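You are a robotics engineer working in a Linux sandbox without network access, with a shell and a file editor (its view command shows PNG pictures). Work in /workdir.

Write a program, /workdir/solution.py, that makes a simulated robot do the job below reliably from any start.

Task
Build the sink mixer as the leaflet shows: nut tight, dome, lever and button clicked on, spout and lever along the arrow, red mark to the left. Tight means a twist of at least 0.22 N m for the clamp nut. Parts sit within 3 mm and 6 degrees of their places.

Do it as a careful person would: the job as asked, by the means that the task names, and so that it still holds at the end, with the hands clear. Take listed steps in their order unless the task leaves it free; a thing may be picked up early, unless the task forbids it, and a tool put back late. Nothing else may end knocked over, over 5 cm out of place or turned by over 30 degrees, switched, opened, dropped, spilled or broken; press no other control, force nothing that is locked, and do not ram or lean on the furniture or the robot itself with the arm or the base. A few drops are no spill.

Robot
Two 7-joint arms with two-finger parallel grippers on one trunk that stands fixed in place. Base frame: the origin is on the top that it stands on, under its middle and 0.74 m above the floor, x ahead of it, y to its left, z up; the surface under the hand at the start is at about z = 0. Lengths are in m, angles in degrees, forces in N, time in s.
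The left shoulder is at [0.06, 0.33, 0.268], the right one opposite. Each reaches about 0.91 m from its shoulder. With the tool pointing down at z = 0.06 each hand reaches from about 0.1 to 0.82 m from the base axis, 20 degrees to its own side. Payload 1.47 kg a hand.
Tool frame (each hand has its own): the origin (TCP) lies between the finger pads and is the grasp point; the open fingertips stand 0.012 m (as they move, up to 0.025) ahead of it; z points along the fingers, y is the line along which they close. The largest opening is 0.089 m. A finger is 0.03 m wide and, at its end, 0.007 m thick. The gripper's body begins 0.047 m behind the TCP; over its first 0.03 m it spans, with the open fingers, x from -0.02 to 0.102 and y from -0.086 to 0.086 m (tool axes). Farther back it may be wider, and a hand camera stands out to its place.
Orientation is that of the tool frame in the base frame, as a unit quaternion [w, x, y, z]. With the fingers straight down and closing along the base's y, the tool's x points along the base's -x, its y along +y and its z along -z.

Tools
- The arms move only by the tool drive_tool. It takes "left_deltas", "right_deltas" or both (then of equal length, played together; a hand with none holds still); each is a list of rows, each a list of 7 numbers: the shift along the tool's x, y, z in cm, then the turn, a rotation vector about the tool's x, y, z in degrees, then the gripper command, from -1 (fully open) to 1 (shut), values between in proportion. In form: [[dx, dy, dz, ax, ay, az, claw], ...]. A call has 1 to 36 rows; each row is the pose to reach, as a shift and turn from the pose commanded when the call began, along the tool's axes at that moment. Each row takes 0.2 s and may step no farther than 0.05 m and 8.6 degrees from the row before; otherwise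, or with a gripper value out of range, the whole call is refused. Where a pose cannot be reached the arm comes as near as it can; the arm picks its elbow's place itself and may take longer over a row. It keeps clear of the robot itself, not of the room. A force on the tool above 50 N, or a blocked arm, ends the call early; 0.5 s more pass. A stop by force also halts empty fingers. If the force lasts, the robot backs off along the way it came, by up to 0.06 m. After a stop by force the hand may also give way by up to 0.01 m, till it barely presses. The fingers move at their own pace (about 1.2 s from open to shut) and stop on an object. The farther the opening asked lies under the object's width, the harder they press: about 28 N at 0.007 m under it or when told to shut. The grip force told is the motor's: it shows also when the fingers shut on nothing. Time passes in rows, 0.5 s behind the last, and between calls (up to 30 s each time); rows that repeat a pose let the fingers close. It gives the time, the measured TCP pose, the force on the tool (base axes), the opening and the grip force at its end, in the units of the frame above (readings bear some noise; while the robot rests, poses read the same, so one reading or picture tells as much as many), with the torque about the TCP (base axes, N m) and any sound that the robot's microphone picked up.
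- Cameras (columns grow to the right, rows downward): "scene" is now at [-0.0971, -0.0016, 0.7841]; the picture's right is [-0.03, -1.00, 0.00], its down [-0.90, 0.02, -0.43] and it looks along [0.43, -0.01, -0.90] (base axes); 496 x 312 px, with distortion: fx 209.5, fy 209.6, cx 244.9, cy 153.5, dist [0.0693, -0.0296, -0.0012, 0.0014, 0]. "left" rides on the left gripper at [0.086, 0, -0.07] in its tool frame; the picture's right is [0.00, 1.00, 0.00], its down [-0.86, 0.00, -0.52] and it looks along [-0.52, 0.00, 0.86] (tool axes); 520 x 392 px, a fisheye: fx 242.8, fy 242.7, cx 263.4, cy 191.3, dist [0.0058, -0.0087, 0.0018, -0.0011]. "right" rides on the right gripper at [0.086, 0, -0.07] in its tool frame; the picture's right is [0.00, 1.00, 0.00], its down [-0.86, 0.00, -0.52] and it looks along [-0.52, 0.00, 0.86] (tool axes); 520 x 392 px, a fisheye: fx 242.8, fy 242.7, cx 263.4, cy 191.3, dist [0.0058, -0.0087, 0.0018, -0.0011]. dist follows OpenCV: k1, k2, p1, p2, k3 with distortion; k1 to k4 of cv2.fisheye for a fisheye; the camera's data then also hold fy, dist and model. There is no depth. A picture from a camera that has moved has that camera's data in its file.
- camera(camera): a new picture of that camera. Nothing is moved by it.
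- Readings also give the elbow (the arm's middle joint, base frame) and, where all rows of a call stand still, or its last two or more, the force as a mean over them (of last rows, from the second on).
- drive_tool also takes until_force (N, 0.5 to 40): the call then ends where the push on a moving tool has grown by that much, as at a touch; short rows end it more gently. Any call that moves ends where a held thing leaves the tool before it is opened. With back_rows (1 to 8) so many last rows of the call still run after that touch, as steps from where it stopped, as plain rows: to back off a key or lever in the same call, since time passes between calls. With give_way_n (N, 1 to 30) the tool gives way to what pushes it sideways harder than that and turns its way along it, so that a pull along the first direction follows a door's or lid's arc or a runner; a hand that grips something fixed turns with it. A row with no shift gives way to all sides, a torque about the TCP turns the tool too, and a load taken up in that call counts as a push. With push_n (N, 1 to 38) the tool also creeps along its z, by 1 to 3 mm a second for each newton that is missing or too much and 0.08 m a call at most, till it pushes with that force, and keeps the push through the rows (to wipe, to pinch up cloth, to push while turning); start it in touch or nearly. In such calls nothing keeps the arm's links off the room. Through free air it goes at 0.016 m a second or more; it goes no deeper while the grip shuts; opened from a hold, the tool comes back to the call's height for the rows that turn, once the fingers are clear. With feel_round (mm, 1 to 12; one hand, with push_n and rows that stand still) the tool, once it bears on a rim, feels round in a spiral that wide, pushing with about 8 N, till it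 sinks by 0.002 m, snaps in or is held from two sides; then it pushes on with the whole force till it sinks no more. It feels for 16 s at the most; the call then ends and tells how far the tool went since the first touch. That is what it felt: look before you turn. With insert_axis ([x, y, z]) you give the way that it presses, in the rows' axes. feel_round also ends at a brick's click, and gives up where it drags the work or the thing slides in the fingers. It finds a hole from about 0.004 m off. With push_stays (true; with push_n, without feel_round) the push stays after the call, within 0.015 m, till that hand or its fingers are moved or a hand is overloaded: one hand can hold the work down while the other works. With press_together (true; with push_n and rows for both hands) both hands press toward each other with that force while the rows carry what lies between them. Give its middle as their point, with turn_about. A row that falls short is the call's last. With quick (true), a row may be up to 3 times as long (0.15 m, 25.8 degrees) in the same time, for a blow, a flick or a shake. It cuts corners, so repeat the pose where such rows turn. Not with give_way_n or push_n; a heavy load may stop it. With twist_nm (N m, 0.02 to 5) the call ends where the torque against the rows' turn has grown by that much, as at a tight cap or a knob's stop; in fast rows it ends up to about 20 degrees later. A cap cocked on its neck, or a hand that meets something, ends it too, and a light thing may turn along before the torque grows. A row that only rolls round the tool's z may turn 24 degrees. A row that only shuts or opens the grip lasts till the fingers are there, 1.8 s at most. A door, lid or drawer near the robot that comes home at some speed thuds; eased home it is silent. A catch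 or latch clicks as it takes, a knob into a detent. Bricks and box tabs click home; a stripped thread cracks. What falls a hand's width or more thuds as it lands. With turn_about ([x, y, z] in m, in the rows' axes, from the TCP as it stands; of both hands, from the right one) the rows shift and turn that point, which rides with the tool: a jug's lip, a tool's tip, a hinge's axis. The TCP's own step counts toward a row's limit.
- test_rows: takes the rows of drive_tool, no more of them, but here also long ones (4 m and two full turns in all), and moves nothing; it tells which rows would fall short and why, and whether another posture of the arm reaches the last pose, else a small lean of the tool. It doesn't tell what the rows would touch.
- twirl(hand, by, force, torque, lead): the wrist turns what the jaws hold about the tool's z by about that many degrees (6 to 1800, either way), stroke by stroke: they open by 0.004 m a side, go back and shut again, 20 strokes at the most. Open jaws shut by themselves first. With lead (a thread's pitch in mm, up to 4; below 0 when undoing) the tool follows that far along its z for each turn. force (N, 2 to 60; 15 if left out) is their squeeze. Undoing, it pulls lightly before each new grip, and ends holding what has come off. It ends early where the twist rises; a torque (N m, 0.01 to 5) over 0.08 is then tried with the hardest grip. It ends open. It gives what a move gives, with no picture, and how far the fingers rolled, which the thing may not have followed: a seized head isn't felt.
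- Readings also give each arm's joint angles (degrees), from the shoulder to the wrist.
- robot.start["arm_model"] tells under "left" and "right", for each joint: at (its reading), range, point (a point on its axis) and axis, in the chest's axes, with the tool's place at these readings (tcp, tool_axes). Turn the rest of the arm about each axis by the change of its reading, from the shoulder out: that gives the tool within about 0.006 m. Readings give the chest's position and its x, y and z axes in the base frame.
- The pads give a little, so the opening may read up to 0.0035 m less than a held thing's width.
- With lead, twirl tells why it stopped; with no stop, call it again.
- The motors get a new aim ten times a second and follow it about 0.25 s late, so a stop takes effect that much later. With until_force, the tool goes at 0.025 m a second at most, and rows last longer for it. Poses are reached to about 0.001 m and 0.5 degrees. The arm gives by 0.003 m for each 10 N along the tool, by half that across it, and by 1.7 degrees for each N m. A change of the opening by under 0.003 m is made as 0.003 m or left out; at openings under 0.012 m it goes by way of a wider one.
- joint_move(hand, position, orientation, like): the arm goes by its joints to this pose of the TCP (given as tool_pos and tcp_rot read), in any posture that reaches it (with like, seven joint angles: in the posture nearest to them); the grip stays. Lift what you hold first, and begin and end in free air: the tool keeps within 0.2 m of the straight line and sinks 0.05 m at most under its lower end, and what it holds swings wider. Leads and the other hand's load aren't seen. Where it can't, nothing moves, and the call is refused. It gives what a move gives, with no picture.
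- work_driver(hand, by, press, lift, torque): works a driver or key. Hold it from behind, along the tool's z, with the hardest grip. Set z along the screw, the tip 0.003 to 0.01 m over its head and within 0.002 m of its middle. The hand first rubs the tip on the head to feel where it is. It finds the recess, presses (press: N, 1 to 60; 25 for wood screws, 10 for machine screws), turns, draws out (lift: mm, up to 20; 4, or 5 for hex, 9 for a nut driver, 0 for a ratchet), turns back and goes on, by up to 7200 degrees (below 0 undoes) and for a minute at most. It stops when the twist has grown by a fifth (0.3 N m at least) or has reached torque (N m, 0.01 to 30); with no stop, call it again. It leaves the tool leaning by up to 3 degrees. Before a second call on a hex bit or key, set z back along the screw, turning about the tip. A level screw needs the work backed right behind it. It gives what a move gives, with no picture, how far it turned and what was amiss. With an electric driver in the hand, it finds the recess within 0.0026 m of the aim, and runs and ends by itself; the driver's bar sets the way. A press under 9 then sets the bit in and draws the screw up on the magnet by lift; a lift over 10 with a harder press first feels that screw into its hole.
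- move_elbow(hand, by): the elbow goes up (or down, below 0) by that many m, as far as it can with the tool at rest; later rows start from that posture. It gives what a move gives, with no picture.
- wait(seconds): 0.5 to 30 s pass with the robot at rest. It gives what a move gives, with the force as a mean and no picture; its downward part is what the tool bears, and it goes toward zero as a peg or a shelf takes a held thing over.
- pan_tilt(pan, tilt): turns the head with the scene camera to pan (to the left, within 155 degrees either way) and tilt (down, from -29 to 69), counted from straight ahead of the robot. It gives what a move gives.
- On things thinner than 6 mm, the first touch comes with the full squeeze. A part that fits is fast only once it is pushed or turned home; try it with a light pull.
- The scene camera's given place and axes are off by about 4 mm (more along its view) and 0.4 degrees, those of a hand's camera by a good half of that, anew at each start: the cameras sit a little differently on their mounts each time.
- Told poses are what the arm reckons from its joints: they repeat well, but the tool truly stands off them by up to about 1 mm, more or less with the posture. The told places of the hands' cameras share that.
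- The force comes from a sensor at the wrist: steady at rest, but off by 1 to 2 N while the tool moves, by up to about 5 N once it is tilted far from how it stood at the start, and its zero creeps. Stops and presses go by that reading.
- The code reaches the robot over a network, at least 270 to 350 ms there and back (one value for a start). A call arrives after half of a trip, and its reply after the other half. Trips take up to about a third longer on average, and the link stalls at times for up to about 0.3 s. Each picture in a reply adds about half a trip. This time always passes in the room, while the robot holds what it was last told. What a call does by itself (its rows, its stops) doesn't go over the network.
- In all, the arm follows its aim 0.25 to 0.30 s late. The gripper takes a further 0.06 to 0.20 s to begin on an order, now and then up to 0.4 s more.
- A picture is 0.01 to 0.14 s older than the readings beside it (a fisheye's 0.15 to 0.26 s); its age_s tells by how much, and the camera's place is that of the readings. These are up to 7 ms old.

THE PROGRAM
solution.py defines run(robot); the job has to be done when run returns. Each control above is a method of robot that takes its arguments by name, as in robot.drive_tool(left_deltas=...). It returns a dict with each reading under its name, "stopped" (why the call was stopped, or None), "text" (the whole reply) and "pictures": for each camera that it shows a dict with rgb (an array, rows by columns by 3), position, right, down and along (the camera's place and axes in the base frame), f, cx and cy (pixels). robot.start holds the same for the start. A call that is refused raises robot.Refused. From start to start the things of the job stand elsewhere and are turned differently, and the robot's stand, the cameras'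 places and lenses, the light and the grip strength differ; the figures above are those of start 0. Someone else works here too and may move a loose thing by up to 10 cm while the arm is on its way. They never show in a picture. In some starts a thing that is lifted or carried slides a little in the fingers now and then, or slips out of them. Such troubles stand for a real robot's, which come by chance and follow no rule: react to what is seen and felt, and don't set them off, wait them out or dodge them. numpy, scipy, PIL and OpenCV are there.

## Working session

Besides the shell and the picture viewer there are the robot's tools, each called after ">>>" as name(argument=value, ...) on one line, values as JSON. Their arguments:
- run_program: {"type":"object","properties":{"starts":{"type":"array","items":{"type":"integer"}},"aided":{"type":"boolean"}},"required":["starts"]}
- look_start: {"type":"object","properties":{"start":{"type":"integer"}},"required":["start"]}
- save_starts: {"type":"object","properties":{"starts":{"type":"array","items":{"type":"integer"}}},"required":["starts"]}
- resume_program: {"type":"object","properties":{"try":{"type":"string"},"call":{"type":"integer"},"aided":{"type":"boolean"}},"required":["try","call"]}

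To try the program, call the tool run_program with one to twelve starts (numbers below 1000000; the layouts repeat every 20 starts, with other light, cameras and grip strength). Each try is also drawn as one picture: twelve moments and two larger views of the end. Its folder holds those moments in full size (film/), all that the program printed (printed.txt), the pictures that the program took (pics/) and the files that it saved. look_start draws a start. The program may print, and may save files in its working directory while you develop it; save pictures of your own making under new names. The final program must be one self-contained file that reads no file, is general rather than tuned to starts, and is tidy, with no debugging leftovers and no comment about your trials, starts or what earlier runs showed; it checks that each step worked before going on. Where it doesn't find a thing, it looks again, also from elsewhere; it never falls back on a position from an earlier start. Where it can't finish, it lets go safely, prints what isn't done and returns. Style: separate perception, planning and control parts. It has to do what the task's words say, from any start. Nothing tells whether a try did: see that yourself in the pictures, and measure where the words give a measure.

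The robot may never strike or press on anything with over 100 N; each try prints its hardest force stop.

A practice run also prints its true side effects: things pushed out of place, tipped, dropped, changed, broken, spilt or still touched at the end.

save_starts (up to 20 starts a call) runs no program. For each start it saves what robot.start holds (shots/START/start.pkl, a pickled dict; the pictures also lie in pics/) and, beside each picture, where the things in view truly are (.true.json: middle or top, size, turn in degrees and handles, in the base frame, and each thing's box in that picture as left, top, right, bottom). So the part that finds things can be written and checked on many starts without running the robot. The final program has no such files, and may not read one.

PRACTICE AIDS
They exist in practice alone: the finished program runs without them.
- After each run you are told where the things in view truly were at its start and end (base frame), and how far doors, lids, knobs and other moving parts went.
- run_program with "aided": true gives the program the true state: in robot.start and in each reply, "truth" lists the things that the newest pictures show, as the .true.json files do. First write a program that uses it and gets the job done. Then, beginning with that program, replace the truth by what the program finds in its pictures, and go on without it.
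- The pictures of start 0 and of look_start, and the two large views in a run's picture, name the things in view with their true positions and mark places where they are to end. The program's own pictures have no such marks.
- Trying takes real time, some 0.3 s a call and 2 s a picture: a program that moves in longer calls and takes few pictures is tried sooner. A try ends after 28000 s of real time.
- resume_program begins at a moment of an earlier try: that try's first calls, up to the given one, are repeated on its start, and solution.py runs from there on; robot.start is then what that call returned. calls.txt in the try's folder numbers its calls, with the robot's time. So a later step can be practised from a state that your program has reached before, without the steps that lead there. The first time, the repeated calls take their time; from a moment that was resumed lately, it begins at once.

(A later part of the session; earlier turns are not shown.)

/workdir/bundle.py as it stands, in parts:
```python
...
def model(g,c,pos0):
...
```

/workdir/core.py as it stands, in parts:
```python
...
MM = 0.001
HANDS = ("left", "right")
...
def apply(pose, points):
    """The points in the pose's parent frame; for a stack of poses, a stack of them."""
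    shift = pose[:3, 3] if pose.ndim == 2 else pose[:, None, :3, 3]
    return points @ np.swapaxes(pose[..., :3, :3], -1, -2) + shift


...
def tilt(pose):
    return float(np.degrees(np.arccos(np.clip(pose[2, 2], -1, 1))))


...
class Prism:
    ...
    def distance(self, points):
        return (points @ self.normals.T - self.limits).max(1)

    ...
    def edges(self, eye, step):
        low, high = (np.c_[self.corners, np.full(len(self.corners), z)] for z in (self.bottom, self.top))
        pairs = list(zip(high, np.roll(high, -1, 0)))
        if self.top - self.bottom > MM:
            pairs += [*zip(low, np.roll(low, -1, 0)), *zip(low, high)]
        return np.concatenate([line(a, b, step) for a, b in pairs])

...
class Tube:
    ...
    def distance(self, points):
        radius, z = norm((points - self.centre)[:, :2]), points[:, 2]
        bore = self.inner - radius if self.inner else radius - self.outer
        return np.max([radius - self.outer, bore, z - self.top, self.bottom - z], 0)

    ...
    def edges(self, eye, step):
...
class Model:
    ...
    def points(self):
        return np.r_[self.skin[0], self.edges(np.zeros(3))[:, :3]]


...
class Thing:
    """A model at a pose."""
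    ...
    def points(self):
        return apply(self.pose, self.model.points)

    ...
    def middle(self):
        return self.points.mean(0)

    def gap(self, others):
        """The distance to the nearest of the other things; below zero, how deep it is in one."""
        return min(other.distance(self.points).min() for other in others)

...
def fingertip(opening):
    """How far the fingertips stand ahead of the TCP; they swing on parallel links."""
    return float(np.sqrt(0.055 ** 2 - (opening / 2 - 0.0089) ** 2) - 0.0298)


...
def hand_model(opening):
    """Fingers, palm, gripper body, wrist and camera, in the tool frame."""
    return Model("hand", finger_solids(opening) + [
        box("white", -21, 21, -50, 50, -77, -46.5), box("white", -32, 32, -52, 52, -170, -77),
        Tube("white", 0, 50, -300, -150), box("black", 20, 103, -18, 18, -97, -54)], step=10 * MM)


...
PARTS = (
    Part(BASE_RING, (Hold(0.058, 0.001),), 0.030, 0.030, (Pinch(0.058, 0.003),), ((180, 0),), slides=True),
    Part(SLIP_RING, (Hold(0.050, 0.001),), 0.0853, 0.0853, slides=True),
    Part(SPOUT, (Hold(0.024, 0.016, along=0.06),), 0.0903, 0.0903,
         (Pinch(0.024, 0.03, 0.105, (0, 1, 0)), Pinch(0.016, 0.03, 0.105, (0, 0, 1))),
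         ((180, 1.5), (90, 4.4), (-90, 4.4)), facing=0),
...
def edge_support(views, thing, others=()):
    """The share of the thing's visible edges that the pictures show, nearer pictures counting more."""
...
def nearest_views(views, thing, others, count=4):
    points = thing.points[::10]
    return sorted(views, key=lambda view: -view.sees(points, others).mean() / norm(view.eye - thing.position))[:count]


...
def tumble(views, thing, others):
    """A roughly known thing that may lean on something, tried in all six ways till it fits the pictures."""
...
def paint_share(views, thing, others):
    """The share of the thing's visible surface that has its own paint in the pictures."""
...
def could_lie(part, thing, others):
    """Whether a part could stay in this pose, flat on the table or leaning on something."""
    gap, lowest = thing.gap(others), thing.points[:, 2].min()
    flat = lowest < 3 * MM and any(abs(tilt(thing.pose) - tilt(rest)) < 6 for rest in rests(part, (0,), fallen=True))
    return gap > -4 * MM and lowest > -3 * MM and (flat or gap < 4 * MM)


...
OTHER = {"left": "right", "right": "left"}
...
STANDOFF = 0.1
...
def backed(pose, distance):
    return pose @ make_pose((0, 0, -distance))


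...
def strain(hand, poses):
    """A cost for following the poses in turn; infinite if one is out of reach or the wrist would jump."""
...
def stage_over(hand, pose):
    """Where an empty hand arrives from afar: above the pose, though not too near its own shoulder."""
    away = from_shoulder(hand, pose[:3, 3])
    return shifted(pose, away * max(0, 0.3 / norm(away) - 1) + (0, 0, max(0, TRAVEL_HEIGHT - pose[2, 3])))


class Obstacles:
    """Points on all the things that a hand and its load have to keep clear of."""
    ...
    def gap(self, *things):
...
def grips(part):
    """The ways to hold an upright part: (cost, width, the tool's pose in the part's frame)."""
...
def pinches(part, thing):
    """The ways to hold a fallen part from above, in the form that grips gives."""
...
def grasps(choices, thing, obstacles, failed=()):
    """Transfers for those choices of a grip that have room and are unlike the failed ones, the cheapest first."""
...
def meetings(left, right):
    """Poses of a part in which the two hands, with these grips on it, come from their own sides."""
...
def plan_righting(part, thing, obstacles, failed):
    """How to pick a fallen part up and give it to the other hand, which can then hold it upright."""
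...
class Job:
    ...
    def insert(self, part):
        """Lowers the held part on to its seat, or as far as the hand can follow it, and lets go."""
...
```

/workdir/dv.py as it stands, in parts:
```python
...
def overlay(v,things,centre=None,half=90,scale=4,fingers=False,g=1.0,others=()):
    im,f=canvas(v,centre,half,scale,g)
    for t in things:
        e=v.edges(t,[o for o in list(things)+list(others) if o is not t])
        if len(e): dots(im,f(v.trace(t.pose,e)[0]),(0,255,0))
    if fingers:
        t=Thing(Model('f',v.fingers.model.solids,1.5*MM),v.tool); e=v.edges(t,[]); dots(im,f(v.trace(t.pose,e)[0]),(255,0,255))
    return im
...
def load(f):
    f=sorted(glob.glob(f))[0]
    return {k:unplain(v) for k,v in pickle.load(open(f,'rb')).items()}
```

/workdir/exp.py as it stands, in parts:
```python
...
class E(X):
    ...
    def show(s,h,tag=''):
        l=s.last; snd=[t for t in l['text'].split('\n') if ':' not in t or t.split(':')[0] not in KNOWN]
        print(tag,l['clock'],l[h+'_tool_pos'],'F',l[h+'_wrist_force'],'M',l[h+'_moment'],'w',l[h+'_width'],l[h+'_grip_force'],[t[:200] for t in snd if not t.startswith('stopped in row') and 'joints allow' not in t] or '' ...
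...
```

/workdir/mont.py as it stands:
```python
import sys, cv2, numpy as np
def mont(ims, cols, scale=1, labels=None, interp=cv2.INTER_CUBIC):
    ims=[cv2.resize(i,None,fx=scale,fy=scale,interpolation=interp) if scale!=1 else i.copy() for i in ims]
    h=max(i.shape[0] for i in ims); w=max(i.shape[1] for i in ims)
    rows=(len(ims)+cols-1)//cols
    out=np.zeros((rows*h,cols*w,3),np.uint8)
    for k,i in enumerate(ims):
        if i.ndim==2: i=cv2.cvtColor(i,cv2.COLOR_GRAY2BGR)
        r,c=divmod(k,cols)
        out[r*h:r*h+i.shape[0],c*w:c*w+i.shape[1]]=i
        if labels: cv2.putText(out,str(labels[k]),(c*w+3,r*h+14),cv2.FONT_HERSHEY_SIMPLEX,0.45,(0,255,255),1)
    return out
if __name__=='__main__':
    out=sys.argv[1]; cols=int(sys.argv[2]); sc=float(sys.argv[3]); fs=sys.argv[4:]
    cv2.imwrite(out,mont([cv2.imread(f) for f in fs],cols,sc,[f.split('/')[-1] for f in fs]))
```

View /workdir/v/show.png

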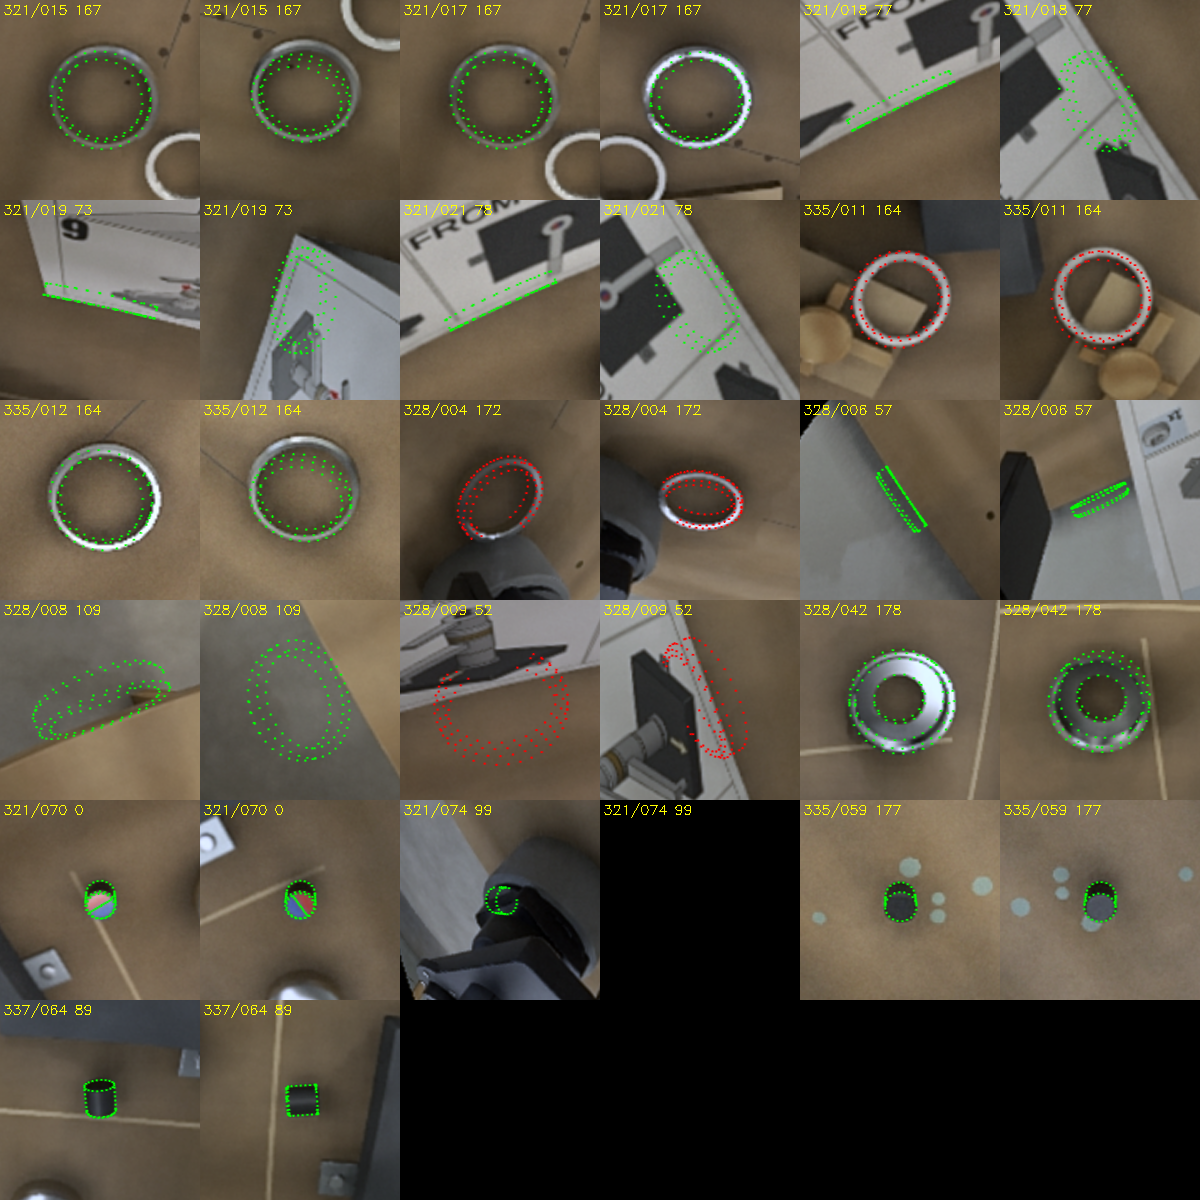

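```bash
cd /workdir; cat > t15.py <<'E'
import sys,time
from dv import *
import core
P={p.model.name:p for p in PARTS}
for pat in sys.argv[1:]:
  for f in sorted(glob.glob(pat)):
    d=load(f); s=d['suspect']; part=P[s.model.name]; views=d['views']; others=d['others']
    t=d['thing'] or tumble(views,s,others)
    near=nearest_views(views,t,others)
    vis=np.mean([len(v.edges(t,others))/max(1,len(v.edges(t,[]))) for v in near])
    sup=[edge_support([v],t,others) for v in near]
    upper=t.points[t.points[:,2]>t.middle[2]]
    ov=max(((o.distance(upper)<3*MM).mean(),o.model.name) for o in others)
    print(f.split('start')[1][:7],s.model.name[:6].ljust(6),'got' if d['thing'] else '-  ','sup %.2f'%edge_support(near,t,others),np.array(sup),'paint %.2f'%paint_share(near,t,others),'vis %.2f'%vis,'gap %.1f'%(t.gap(others)*1000),'low %.1f'%(t.points[:,2].min()*1000),'tilt %d'%tilt(t.pose),int(could_lie(part,t,others)),'ov %.2f %s'%ov if ov[0] else '',(t.middle*1000).round())
E
python3 t15.py 'runs/049*/*confirm*' 'runs/050*/*confirm*' | sed 's/  */ /g'
```

```text
321/004 base r got sup 0.55 [0.57 0.56 0.56 0.5 ] paint 0.56 vis 1.00 gap 32.7 low -0.7 tilt 179 1 [192. -79. 4.]
321/015 slip r got sup 0.41 [0.4 0.38 0.36 0.52] paint 0.23 vis 0.94 gap -2.1 low 3.9 tilt 167 1 ov 0.10 base ring [362. 159. 12.]
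321/017 slip r got sup 0.40 [0.39 0.49 0.38 0.37] paint 0.27 vis 0.94 gap -2.3 low 4.4 tilt 167 1 ov 0.11 base ring [362. 159. 12.]
321/018 slip r got sup 0.28 [0.65 0.09 0.19 0.08] paint 0.81 vis 1.00 gap -0.7 low 0.0 tilt 77 1 [ 565. -193. 25.]
321/019 slip r got sup 0.29 [0.66 0.12 0.19 0.09] paint 0.67 vis 1.00 gap -0.8 low -0.8 tilt 73 1 [551. 98. 24.]
321/021 slip r got sup 0.30 [0.63 0.14 0.2 0.11] paint 0.82 vis 1.00 gap 0.6 low 3.8 tilt 78 1 [ 566. -207. 29.]
321/025 spout got sup 0.35 [0.48 0.28 0.27 0.33] paint 0.60 vis 1.00 gap 19.4 low -2.9 tilt 12 0 [485. 167. 26.]
321/027 spout got sup 0.46 [0.46 0.46 0.44 0.46] paint 0.51 vis 1.00 gap 19.8 low -1.4 tilt 0 1 [481. 168. 23.]
321/034 cartri got sup 0.62 [0.61 0.59 0.62 0.69] paint 0.77 vis 1.00 gap 11.9 low 0.4 tilt 89 1 [511. -86. 18.]
321/045 nut got sup 0.75 [0.77 0.75 0.71 0.76] paint 0.86 vis 1.00 gap 90.6 low -0.1 tilt 0 1 [ 230. -394. 10.]
321/052 dome got sup 0.38 [0.38 0.37 0.39 0.39] paint 0.66 vis 1.00 gap 15.7 low -1.4 tilt 2 1 [ 306. -206. 8.]
321/061 lever got sup 0.11 [0.12 0.16 0.07 0.06] paint 0.74 vis 0.68 gap -17.4 low -0.7 tilt 54 0 ov 0.17 leaflet [ 574. -236. 24.]
321/062 lever - sup 0.32 [0.69 0.13 0.15 0.14] paint 0.95 vis 0.85 gap -13.5 low -0.0 tilt 74 0 ov 0.28 leaflet [560. 41. 21.]
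321/065 lever got sup 0.14 [0.18 0.12 0.1 0.15] paint 0.73 vis 0.70 gap -14.7 low -2.6 tilt 60 0 ov 0.16 leaflet [ 571. -222. 20.]
321/070 button got sup 0.75 [0.75 0.77 0.78 0.71] paint 0.43 vis 1.00 gap 35.1 low 1.2 tilt 0 1 [ 390. -211. 10.]
321/074 button got sup 0.52 [0.52 0. 0. 0. ] paint 1.00 vis 0.22 gap -3.7 low 56.3 tilt 99 1 ov 0.07 post [22. 40. 65.]
328/004 base r - sup 0.52 [0.45 0.53 0.59 0.51] paint 0.70 vis 0.78 gap -8.8 low -0.2 tilt 171 0 ov 0.24 post [ 45. -66. 8.]
328/006 base r got sup 0.35 [0.56 0.04 0.27 0. ] paint 0.83 vis 0.58 gap 91.0 low 25.1 tilt 57 0 [ 701. -381. 53.]
328/008 base r got sup 0.07 [0.12 0.03 0.05 0.04] paint 0.91 vis 1.00 gap 262.9 low -2.8 tilt 109 0 [ 135. -713. 25.]
328/009 base r - sup 0.12 [0.11 0.04 0.22 0.15] paint 0.92 vis 0.54 gap -26.1 low -2.4 tilt 79 0 ov 0.36 leaflet [ 540. -149. 27.]
328/013 slip r got sup 0.71 [0.73 0.73 0.68 0.68] paint 0.81 vis 1.00 gap 4.3 low 17.3 tilt 0 0 [304. 168. 20.]
328/020 spout got sup 0.51 [0.47 0.5 0.57 0.5 ] paint 0.58 vis 0.99 gap -3.8 low -0.3 tilt 2 1 [383. 148. 27.]
328/028 cartri got sup 0.74 [0.75 0.76 0.74 0.72] paint 0.76 vis 1.00 gap 0.7 low 29.4 tilt 0 1 [263. -93. 56.]
328/035 nut got sup 0.81 [0.79 0.8 0.82 0.81] paint 0.87 vis 1.00 gap 22.1 low -0.1 tilt 0 1 [ 278. -215. 10.]
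328/042 dome got sup 0.58 [0.59 0.51 0.58 0.63] paint 0.76 vis 1.00 gap 51.2 low 0.2 tilt 178 1 [ 206. -227. 8.]
335/004 base r got sup 0.58 [0.44 0.54 0.7 0.64] paint 0.58 vis 1.00 gap 1.3 low -0.1 tilt 38 1 ov 0.07 body [240. -1. 22.]
335/011 slip r - sup 0.74 [0.69 0.81 0.76 0.68] paint 0.78 vis 0.92 gap -1.5 low 0.2 tilt 166 1 ov 0.43 ring rest [231. 113. 9.]
335/012 slip r got sup 0.40 [0.4 0.36 0.36 0.49] paint 0.48 vis 0.92 gap -2.0 low 3.7 tilt 164 1 ov 0.03 base ring [ 404. -359. 13.]
335/016 spout got sup 0.46 [0.5 0.5 0.4 0.42] paint 0.52 vis 1.00 gap 40.2 low -0.9 tilt 0 1 [479. 275. 24.]
335/023 cartri got sup 0.69 [0.69 0.69 0. 0. ] paint 0.58 vis 0.41 gap 1.6 low -0.3 tilt 2 1 ov 0.02 body [448. -15. 27.]
335/030 nut got sup 0.83 [0.83 0.82 0.83 0.84] paint 0.87 vis 1.00 gap 15.4 low 0.2 tilt 0 1 [ 306. -157. 10.]
335/037 dome got sup 0.57 [0.63 0.64 0.52 0.49] paint 0.64 vis 1.00 gap 71.4 low -0.5 tilt 179 1 [155. -75. 8.]
335/048 lever got sup 0.47 [0.44 0.32 0.49 0.66] paint 0.61 vis 1.00 gap 0.6 low 28.6 tilt 91 1 [332. -74. 48.]
335/059 button got sup 0.82 [0.85 0.79 0.82 0.83] paint 0.46 vis 1.00 gap 78.3 low -0.2 tilt 177 1 [ 268. -298. 7.]
337/004 base r got sup 0.58 [0.59 0.58 0.58 0.56] paint 0.63 vis 1.00 gap 26.4 low -1.1 tilt 0 1 [206. 139. 4.]
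337/011 slip r got sup 0.71 [0.7 0.73 0.72 0.71] paint 0.79 vis 1.00 gap 19.9 low -0.5 tilt 1 1 [372. 342. 2.]
337/018 spout got sup 0.40 [0.37 0.44 0.36 0.46] paint 0.59 vis 1.00 gap 1.0 low -0.2 tilt 166 1 [228. 153. 37.]
337/031 cartri got sup 0.63 [0.61 0.66 0.66 0.61] paint 0.73 vis 1.00 gap 53.0 low 0.2 tilt 89 1 [110. -85. 18.]
337/042 nut got sup 0.79 [0.79 0.79 0.79 0.78] paint 0.90 vis 1.00 gap 23.7 low 0.2 tilt 0 1 [280. -48. 10.]
337/049 dome got sup 0.31 [0.34 0.24 0.37 0.3 ] paint 0.56 vis 0.92 gap -2.0 low 0.8 tilt 5 1 [401. 280. 12.]
337/050 dome got sup 0.37 [0.39 0.4 0.35 0.32] paint 0.65 vis 0.96 gap -0.8 low 1.3 tilt 30 1 ov 0.11 lever [393. -66. 21.]
337/057 lever got sup 0.49 [0.51 0.43 0.4 0.63] paint 0.64 vis 1.00 gap 15.3 low 0.6 tilt 1 1 [436. -76. 18.]
337/064 button got sup 0.70 [0.79 0.56 0.67 0.75] paint 0.58 vis 1.00 gap 16.6 low 0.4 tilt 89 1 [308. -38. 8.]
214/024 slip r got sup 0.08 [0.13 0.05 0.1 0.04] paint 0.78 vis 0.68 gap -6.8 low -0.8 tilt 86 0 [570. -92. 24.]
214/058 button got sup 0.72 [0.74 0.69 0.7 0.73] paint 0.53 vis 1.00 gap 47.6 low 1.8 tilt 0 1 [ 392. -174. 10.]
411/014 spout got sup 0.46 [0.47 0.51 0.4 0.45] paint 0.54 vis 1.00 gap 28.0 low -1.9 tilt 0 1 [432. 232. 23.]
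```

```bash
cd /workdir; grep -n -E "^(DROP|moved|fallen|TROUBLE|again)" runs/049_start321/log.txt | sed -n '/DROP slip/,/DROP spout/p' | sed 's/  */ /g' | head -34; cat > /tmp/a.py <<'E'
import sys; sys.path.insert(0,'/workdir')
from dv import *
d=load('runs/049_start321/014*')
for o in d['others']: print(o.model.name,(o.position*1000).round(),round(tilt(o.pose)))
v=d['views'][1]
im=overlay(v,[o for o in d['others'] if o.model.name not in('post','arm base','leaflet')],None,scale=2)
cv2.imwrite('v/show.png',im[:660])
E
python3 /tmp/a.py
```

```text
191:DROP slip ring [-115.15 233.87 103.6 ]
192:TROUBLE dropped
210:again spout 0.57
211:again lever 0.62
212:again cartridge 0.58
213:again nut 0.7
214:again dome 0.5
215:again slip ring 0.79
217:again button 0.66
218:again base ring 0.64
219:fallen slip ring [0.73 0.9 ] True [301.74 187.56 6.22] 9
220:fallen slip ring [0.73 0.9 ] True [301.65 187.58 6.21] 10
221:fallen slip ring [0.07 0.49] True [358.06 163.55 17.47] 15
222:fallen slip ring [0.18 0.78] True [269.66 121.74 19.93] 3
223:fallen slip ring [0.07 0.5 ] True [358.06 163.41 17.7 ] 14
224:fallen slip ring [0.01 0.24] False [256.51 185.25 9.86] 6
225:fallen slip ring [0. 0.13] True [282.65 228.73 12.21] 22
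226:fallen slip ring [0.02 0.27] False [326.5 198.02 20.26] 87
227:fallen slip ring [0.01 0.23] False [266.13 160.32 14.92] 29
228:fallen slip ring [0.01 0.22] False [543.92 110.18 40.31] 69
236:fallen slip ring [0.04 0.38] True [360.66 159.68 12.07] 4
237:fallen slip ring [0.04 0.38] True [360.46 159.53 12.14] 3
238:fallen slip ring [0.04 0.41] True [362.17 158.6 11.97] 167
239:fallen slip ring [0.03 0.34] True [359.52 159.9 12.8 ] 178
240:fallen slip ring [0.04 0.37] True [359.99 160.61 12.19] 178
241:fallen slip ring [0.04 0.41] True [362.13 158.58 11.97] 167
242:fallen slip ring [0.03 0.36] True [358.28 161.31 11.74] 170
243:TROUBLE the slip ring was not found
255:again spout 0.57
256:again lever 0.64
257:again cartridge 0.61
258:again nut 0.72
259:again dome 0.53
260:again slip ring 0.8
body [360. -50.   0.] 0
arm base [ 60. 330.   0.] 0
arm base [  60. -330.    0.] 0
post [0. 0. 0.] 0
tabs [360. -50.   0.] 0
leaflet [555. -87.  -0.] 90
ring rest [252. 163.   0.] 0
spout [487. 234.   0.] 0
lever [ 491. -266.    0.] 0
cartridge [ 478. -118.    0.] 0
nut [ 232. -394.    0.] 0
dome [ 291. -250.    0.] 0
slip ring [270. 122.  18.] 0
button [ 412. -239.    0.] 0
base ring [360. 160.   0.] 0
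```

View /workdir/v/show.png

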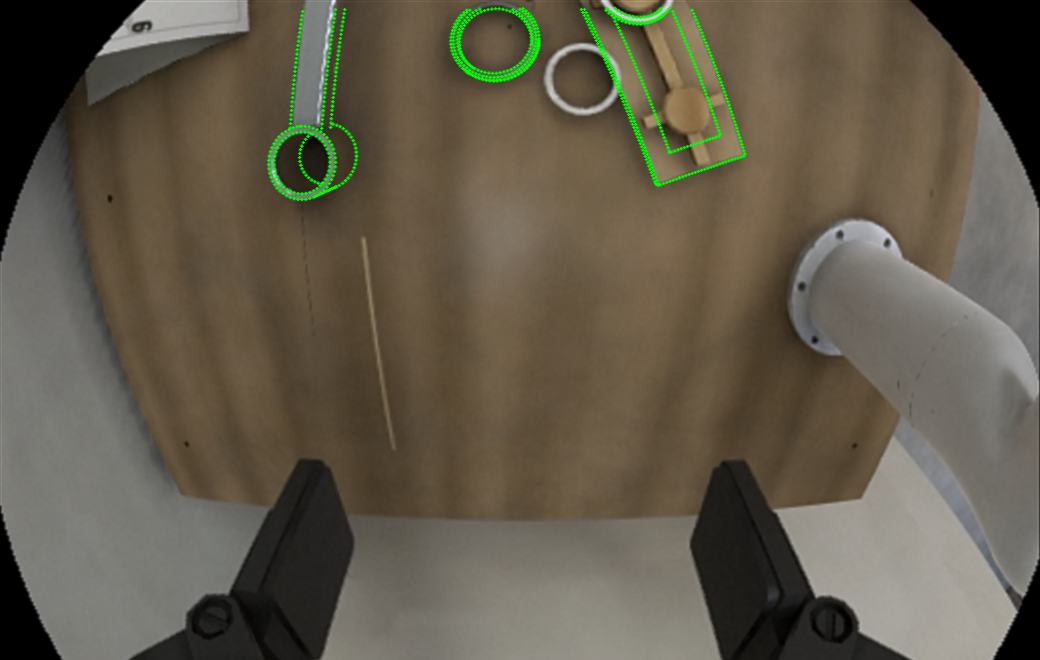

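```bash
cd /workdir; cat > t16.py <<'E'
import sys,time
from dv import *
P={p.model.name:p for p in PARTS}
for pat in sys.argv[1:]:
  for f in sorted(glob.glob(pat)):
    d=load(f); t=d['thing']; part=P[t.model.name]; ob=Obstacles(d['others']); t0=time.time()
    ch=list(pinches(part,t)); g=grasps(ch,t,ob)
    r=plan_righting(part,t,ob,[])
    print(f[-28:],(t.middle*1000).round(),round(tilt(t.pose)),'pinches',len(ch),'grasps',len(g),[ (x.hand[0],round(x.cost,1)) for x in g[:3]],'plan',r and (r.hand,round(r.cost,1)),round(time.time()-t0,1))
E
python3 t16.py 'runs/049_start328/042*' 'runs/049_start335/059*' 'runs/049_start337/064*' 'runs/049_start335/037*'; grep -A6 "DROP button" runs/049_start321/log.txt >/dev/null; n=$(grep -n "button slipped" runs/049_start321/log.txt | cut -d: -f1); sed -n "$((n-8)),$((n+1))p" runs/049_start321/log.txt | sed 's/  */ /g' | cut -c1-250
```

```text
tart328/042_confirm_dome.pkl [ 206. -227.    8.] 179 pinches 576 grasps 676 [('r', np.float64(-2.4)), ('r', np.float64(-2.4)), ('r', np.float64(-2.4))] plan None 6.2
rt335/059_confirm_button.pkl [ 268. -298.    7.] 177 pinches 1152 grasps 1112 [('r', np.float64(-2.2)), ('r', np.float64(-2.2)), ('r', np.float64(-2.2))] plan None 6.1
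rt337/064_confirm_button.pkl [308. -38.   8.] 89 pinches 192 grasps 40 [('r', np.float64(5.3)), ('r', np.float64(5.3)), ('r', np.float64(5.5))] plan None 2.0
tart335/037_confirm_dome.pkl [155. -75.   8.] 179 pinches 576 grasps 654 [('r', np.float64(-1.9)), ('r', np.float64(-1.9)), ('r', np.float64(-1.9))] plan ('right', np.float64(1.3)) 9.5
button 0.99 -0.5
again button 0.73
button 0.99 0.0
cand button 0.8 0.72 [ 390.03 -211.24 0.5 ] 98.5
closely button [-0.03 -0.1 -0. 0. -0. -0.11]
 r drive 2214.5 [ 389.8 -211.6 34.5] e [ 0.03 -0.18 -0.19] w 0.0346 F [0.9 1.1 0.4] {'until_force': 5} 
 r drive 2216.1 [ 389.8 -211.6 34.6] e [ 0.03 -0.18 -0.09] w 0.016 F [1. 1.3 0.4] 
 r drive 2220.9 [361.5 -61.7 199.5] e [0. 0. 0.] w 0.0 F [0.6 1.1 0.6] ['heard: thud', 'stopped in row 20 (right hand): the held thing left the tool; the commanded pose is now the measured one']
TROUBLE the button slipped out of the fingers
 r drive 2222.7 [361.4 -61.4 280.6] e [-0.1 0.3 0.6] w 0.0 F [0.7 1. 0.3] 
```

```bash
cd /workdir; cat > /tmp/a.py <<'E'
import sys; sys.path.insert(0,'/workdir')
from dv import *
P={p.model.name:p for p in PARTS}
for f in ['runs/049_start328/042*','runs/049_start335/037*','runs/049_start335/059*','runs/049_start337/064*']:
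    d=load(f); thing=d['thing']; part=P[thing.model.name]; obstacles=Obstacles(d['others'])
    takes = [take for take in sorted(grips(part), key=lambda take: take[0]) if abs(take[2][2, 2]) > 0.99]
    print(f)
    for transfer in grasps(pinches(part,thing),thing,obstacles)[:40:5]:
        grasp = thing.pose @ transfer.grip; stage = stage_over(transfer.hand, grasp)
        giver = Obstacles([Thing(hand_model(transfer.width + room), transfer.grip) for room in (0, 0.01)])
        gaps=[giver.gap(*(Thing(hand_model(width + room), backed(grip, distance)) for room, distance in ((0, 0), (0.014, 0), (0.014, 0.02), (0.014, 0.05)))) for c,width,grip in takes]
        grip=takes[np.argmax(gaps)][2]; both = {transfer.hand: transfer.grip, OTHER[transfer.hand]: grip}
        opts=[sum(strain(hand, [backed(pose @ both[hand], STANDOFF), pose @ both[hand]]) for hand in HANDS) for pose in meetings(both["left"], both["right"])]
        print(' ',transfer.hand,round(transfer.cost,1),'strain %.1f'%strain(transfer.hand,[stage,grasp]),'gap %.1f'%(max(gaps)*1000),'n',len(opts),min(opts,default=None), (apply(transfer.grip,np.array([0,0,fingertip(transfer.width)]))*1000).round(1))
E
python3 /tmp/a.py
```

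```text
runs/049_start328/042*
  right -2.4 strain inf gap 10.0 n 18 13.418396779233106 [ 0.  -0.1 12. ]
  right -2.4 strain inf gap 10.0 n 18 13.440552974173688 [ 0. -0. 12.]
  right -2.4 strain inf gap 10.0 n 18 13.405425968625575 [-0.1 -0.1 12. ]
  right -2.4 strain inf gap 10.0 n 18 13.40730022277683 [-0.1 -0.  12. ]
  right -2.4 strain inf gap 10.0 n 18 13.391005005420917 [-0.1  0.  12. ]
  right -1.4 strain inf gap 10.0 n 18 13.43432463817072 [ 0. -0. 10.]
  right -1.4 strain inf gap 10.0 n 18 13.371389521640817 [-0.1 -0.1 10. ]
  right -1.4 strain inf gap 10.0 n 18 13.434054026515941 [-0.  0. 10.]
runs/049_start335/037*
  right -1.9 strain 2.9 gap 10.0 n 18 13.408076088345638 [ 0.  -0.1 12. ]
  right -1.9 strain 1.9 gap 10.0 n 18 13.418278524749532 [ 0.1 -0.1 12. ]
  right -1.9 strain 1.8 gap 10.0 n 18 13.446293446453463 [ 0.  0. 12.]
  right -1.6 strain 1.9 gap 10.0 n 18 13.45508294761055 [-0. -0. 12.]
  right -0.9 strain 2.0 gap 10.0 n 18 13.41460133293532 [ 0.1 -0.1 10. ]
  right -0.9 strain 3.9 gap 10.0 n 18 13.459115410956075 [ 0.  0. 10.]
  right -0.9 strain 1.8 gap 10.0 n 18 13.40804328979831 [ 0.1  0.  10. ]
  right -0.6 strain 1.9 gap 10.0 n 18 13.448887286039744 [-0. -0. 10.]
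runs/049_start335/059*
  right -2.2 strain inf gap 11.0 n 18 13.365248507196263 [-0.  0. -2.]
  right -2.2 strain inf gap 10.8 n 18 13.33821602709471 [-0.   0.1 -2. ]
  right -2.2 strain inf gap 2.9 n 18 13.338532321173595 [ 0.1 -0.   6. ]
  right -2.2 strain inf gap 10.5 n 18 13.287595474134267 [ 0.   0.2 -2. ]
  right -2.2 strain inf gap 2.7 n 18 13.296606098937165 [0.2 0.  6. ]
  right -2.2 strain inf gap 10.4 n 18 13.211744816416342 [ 0.2  0.3 -2. ]
  right -2.2 strain inf gap 2.6 n 18 13.263209477601173 [0.3 0.1 6. ]
  right -2.2 strain inf gap 2.6 n 18 13.242042146593514 [0.3 0.2 6. ]
runs/049_start337/064*
  right 5.3 strain 0.1 gap -2.3 n 9 4.012065275362361 [ 3.5 -3.5 -1.1]
  left 5.5 strain 1.6 gap -2.3 n 9 5.38439812664461 [ 3.5 -3.5 -1.1]
  left 6.0 strain 0.4 gap -2.7 n 9 7.417024209442403 [ 2.6 -1.5 -1. ]
  right 6.3 strain 0.1 gap -2.7 n 10 7.517380631762338 [ 2.1 -2.1 -1. ]
  right 7.3 strain 0.1 gap -0.9 n 10 4.850293066160398 [ 0.7 -0.7 -1. ]
  left 7.5 strain 1.6 gap -0.9 n 9 7.352719637466579 [ 0.7 -0.7 -1. ]
  left 10.2 strain 0.1 gap -2.0 n 10 9.126874962622463 [ 0.9 -0.5 -1. ]
  left 10.6 strain 2.1 gap -2.5 n 9 5.0263839938890555 [ 0.7 -0.7 -1. ]
```

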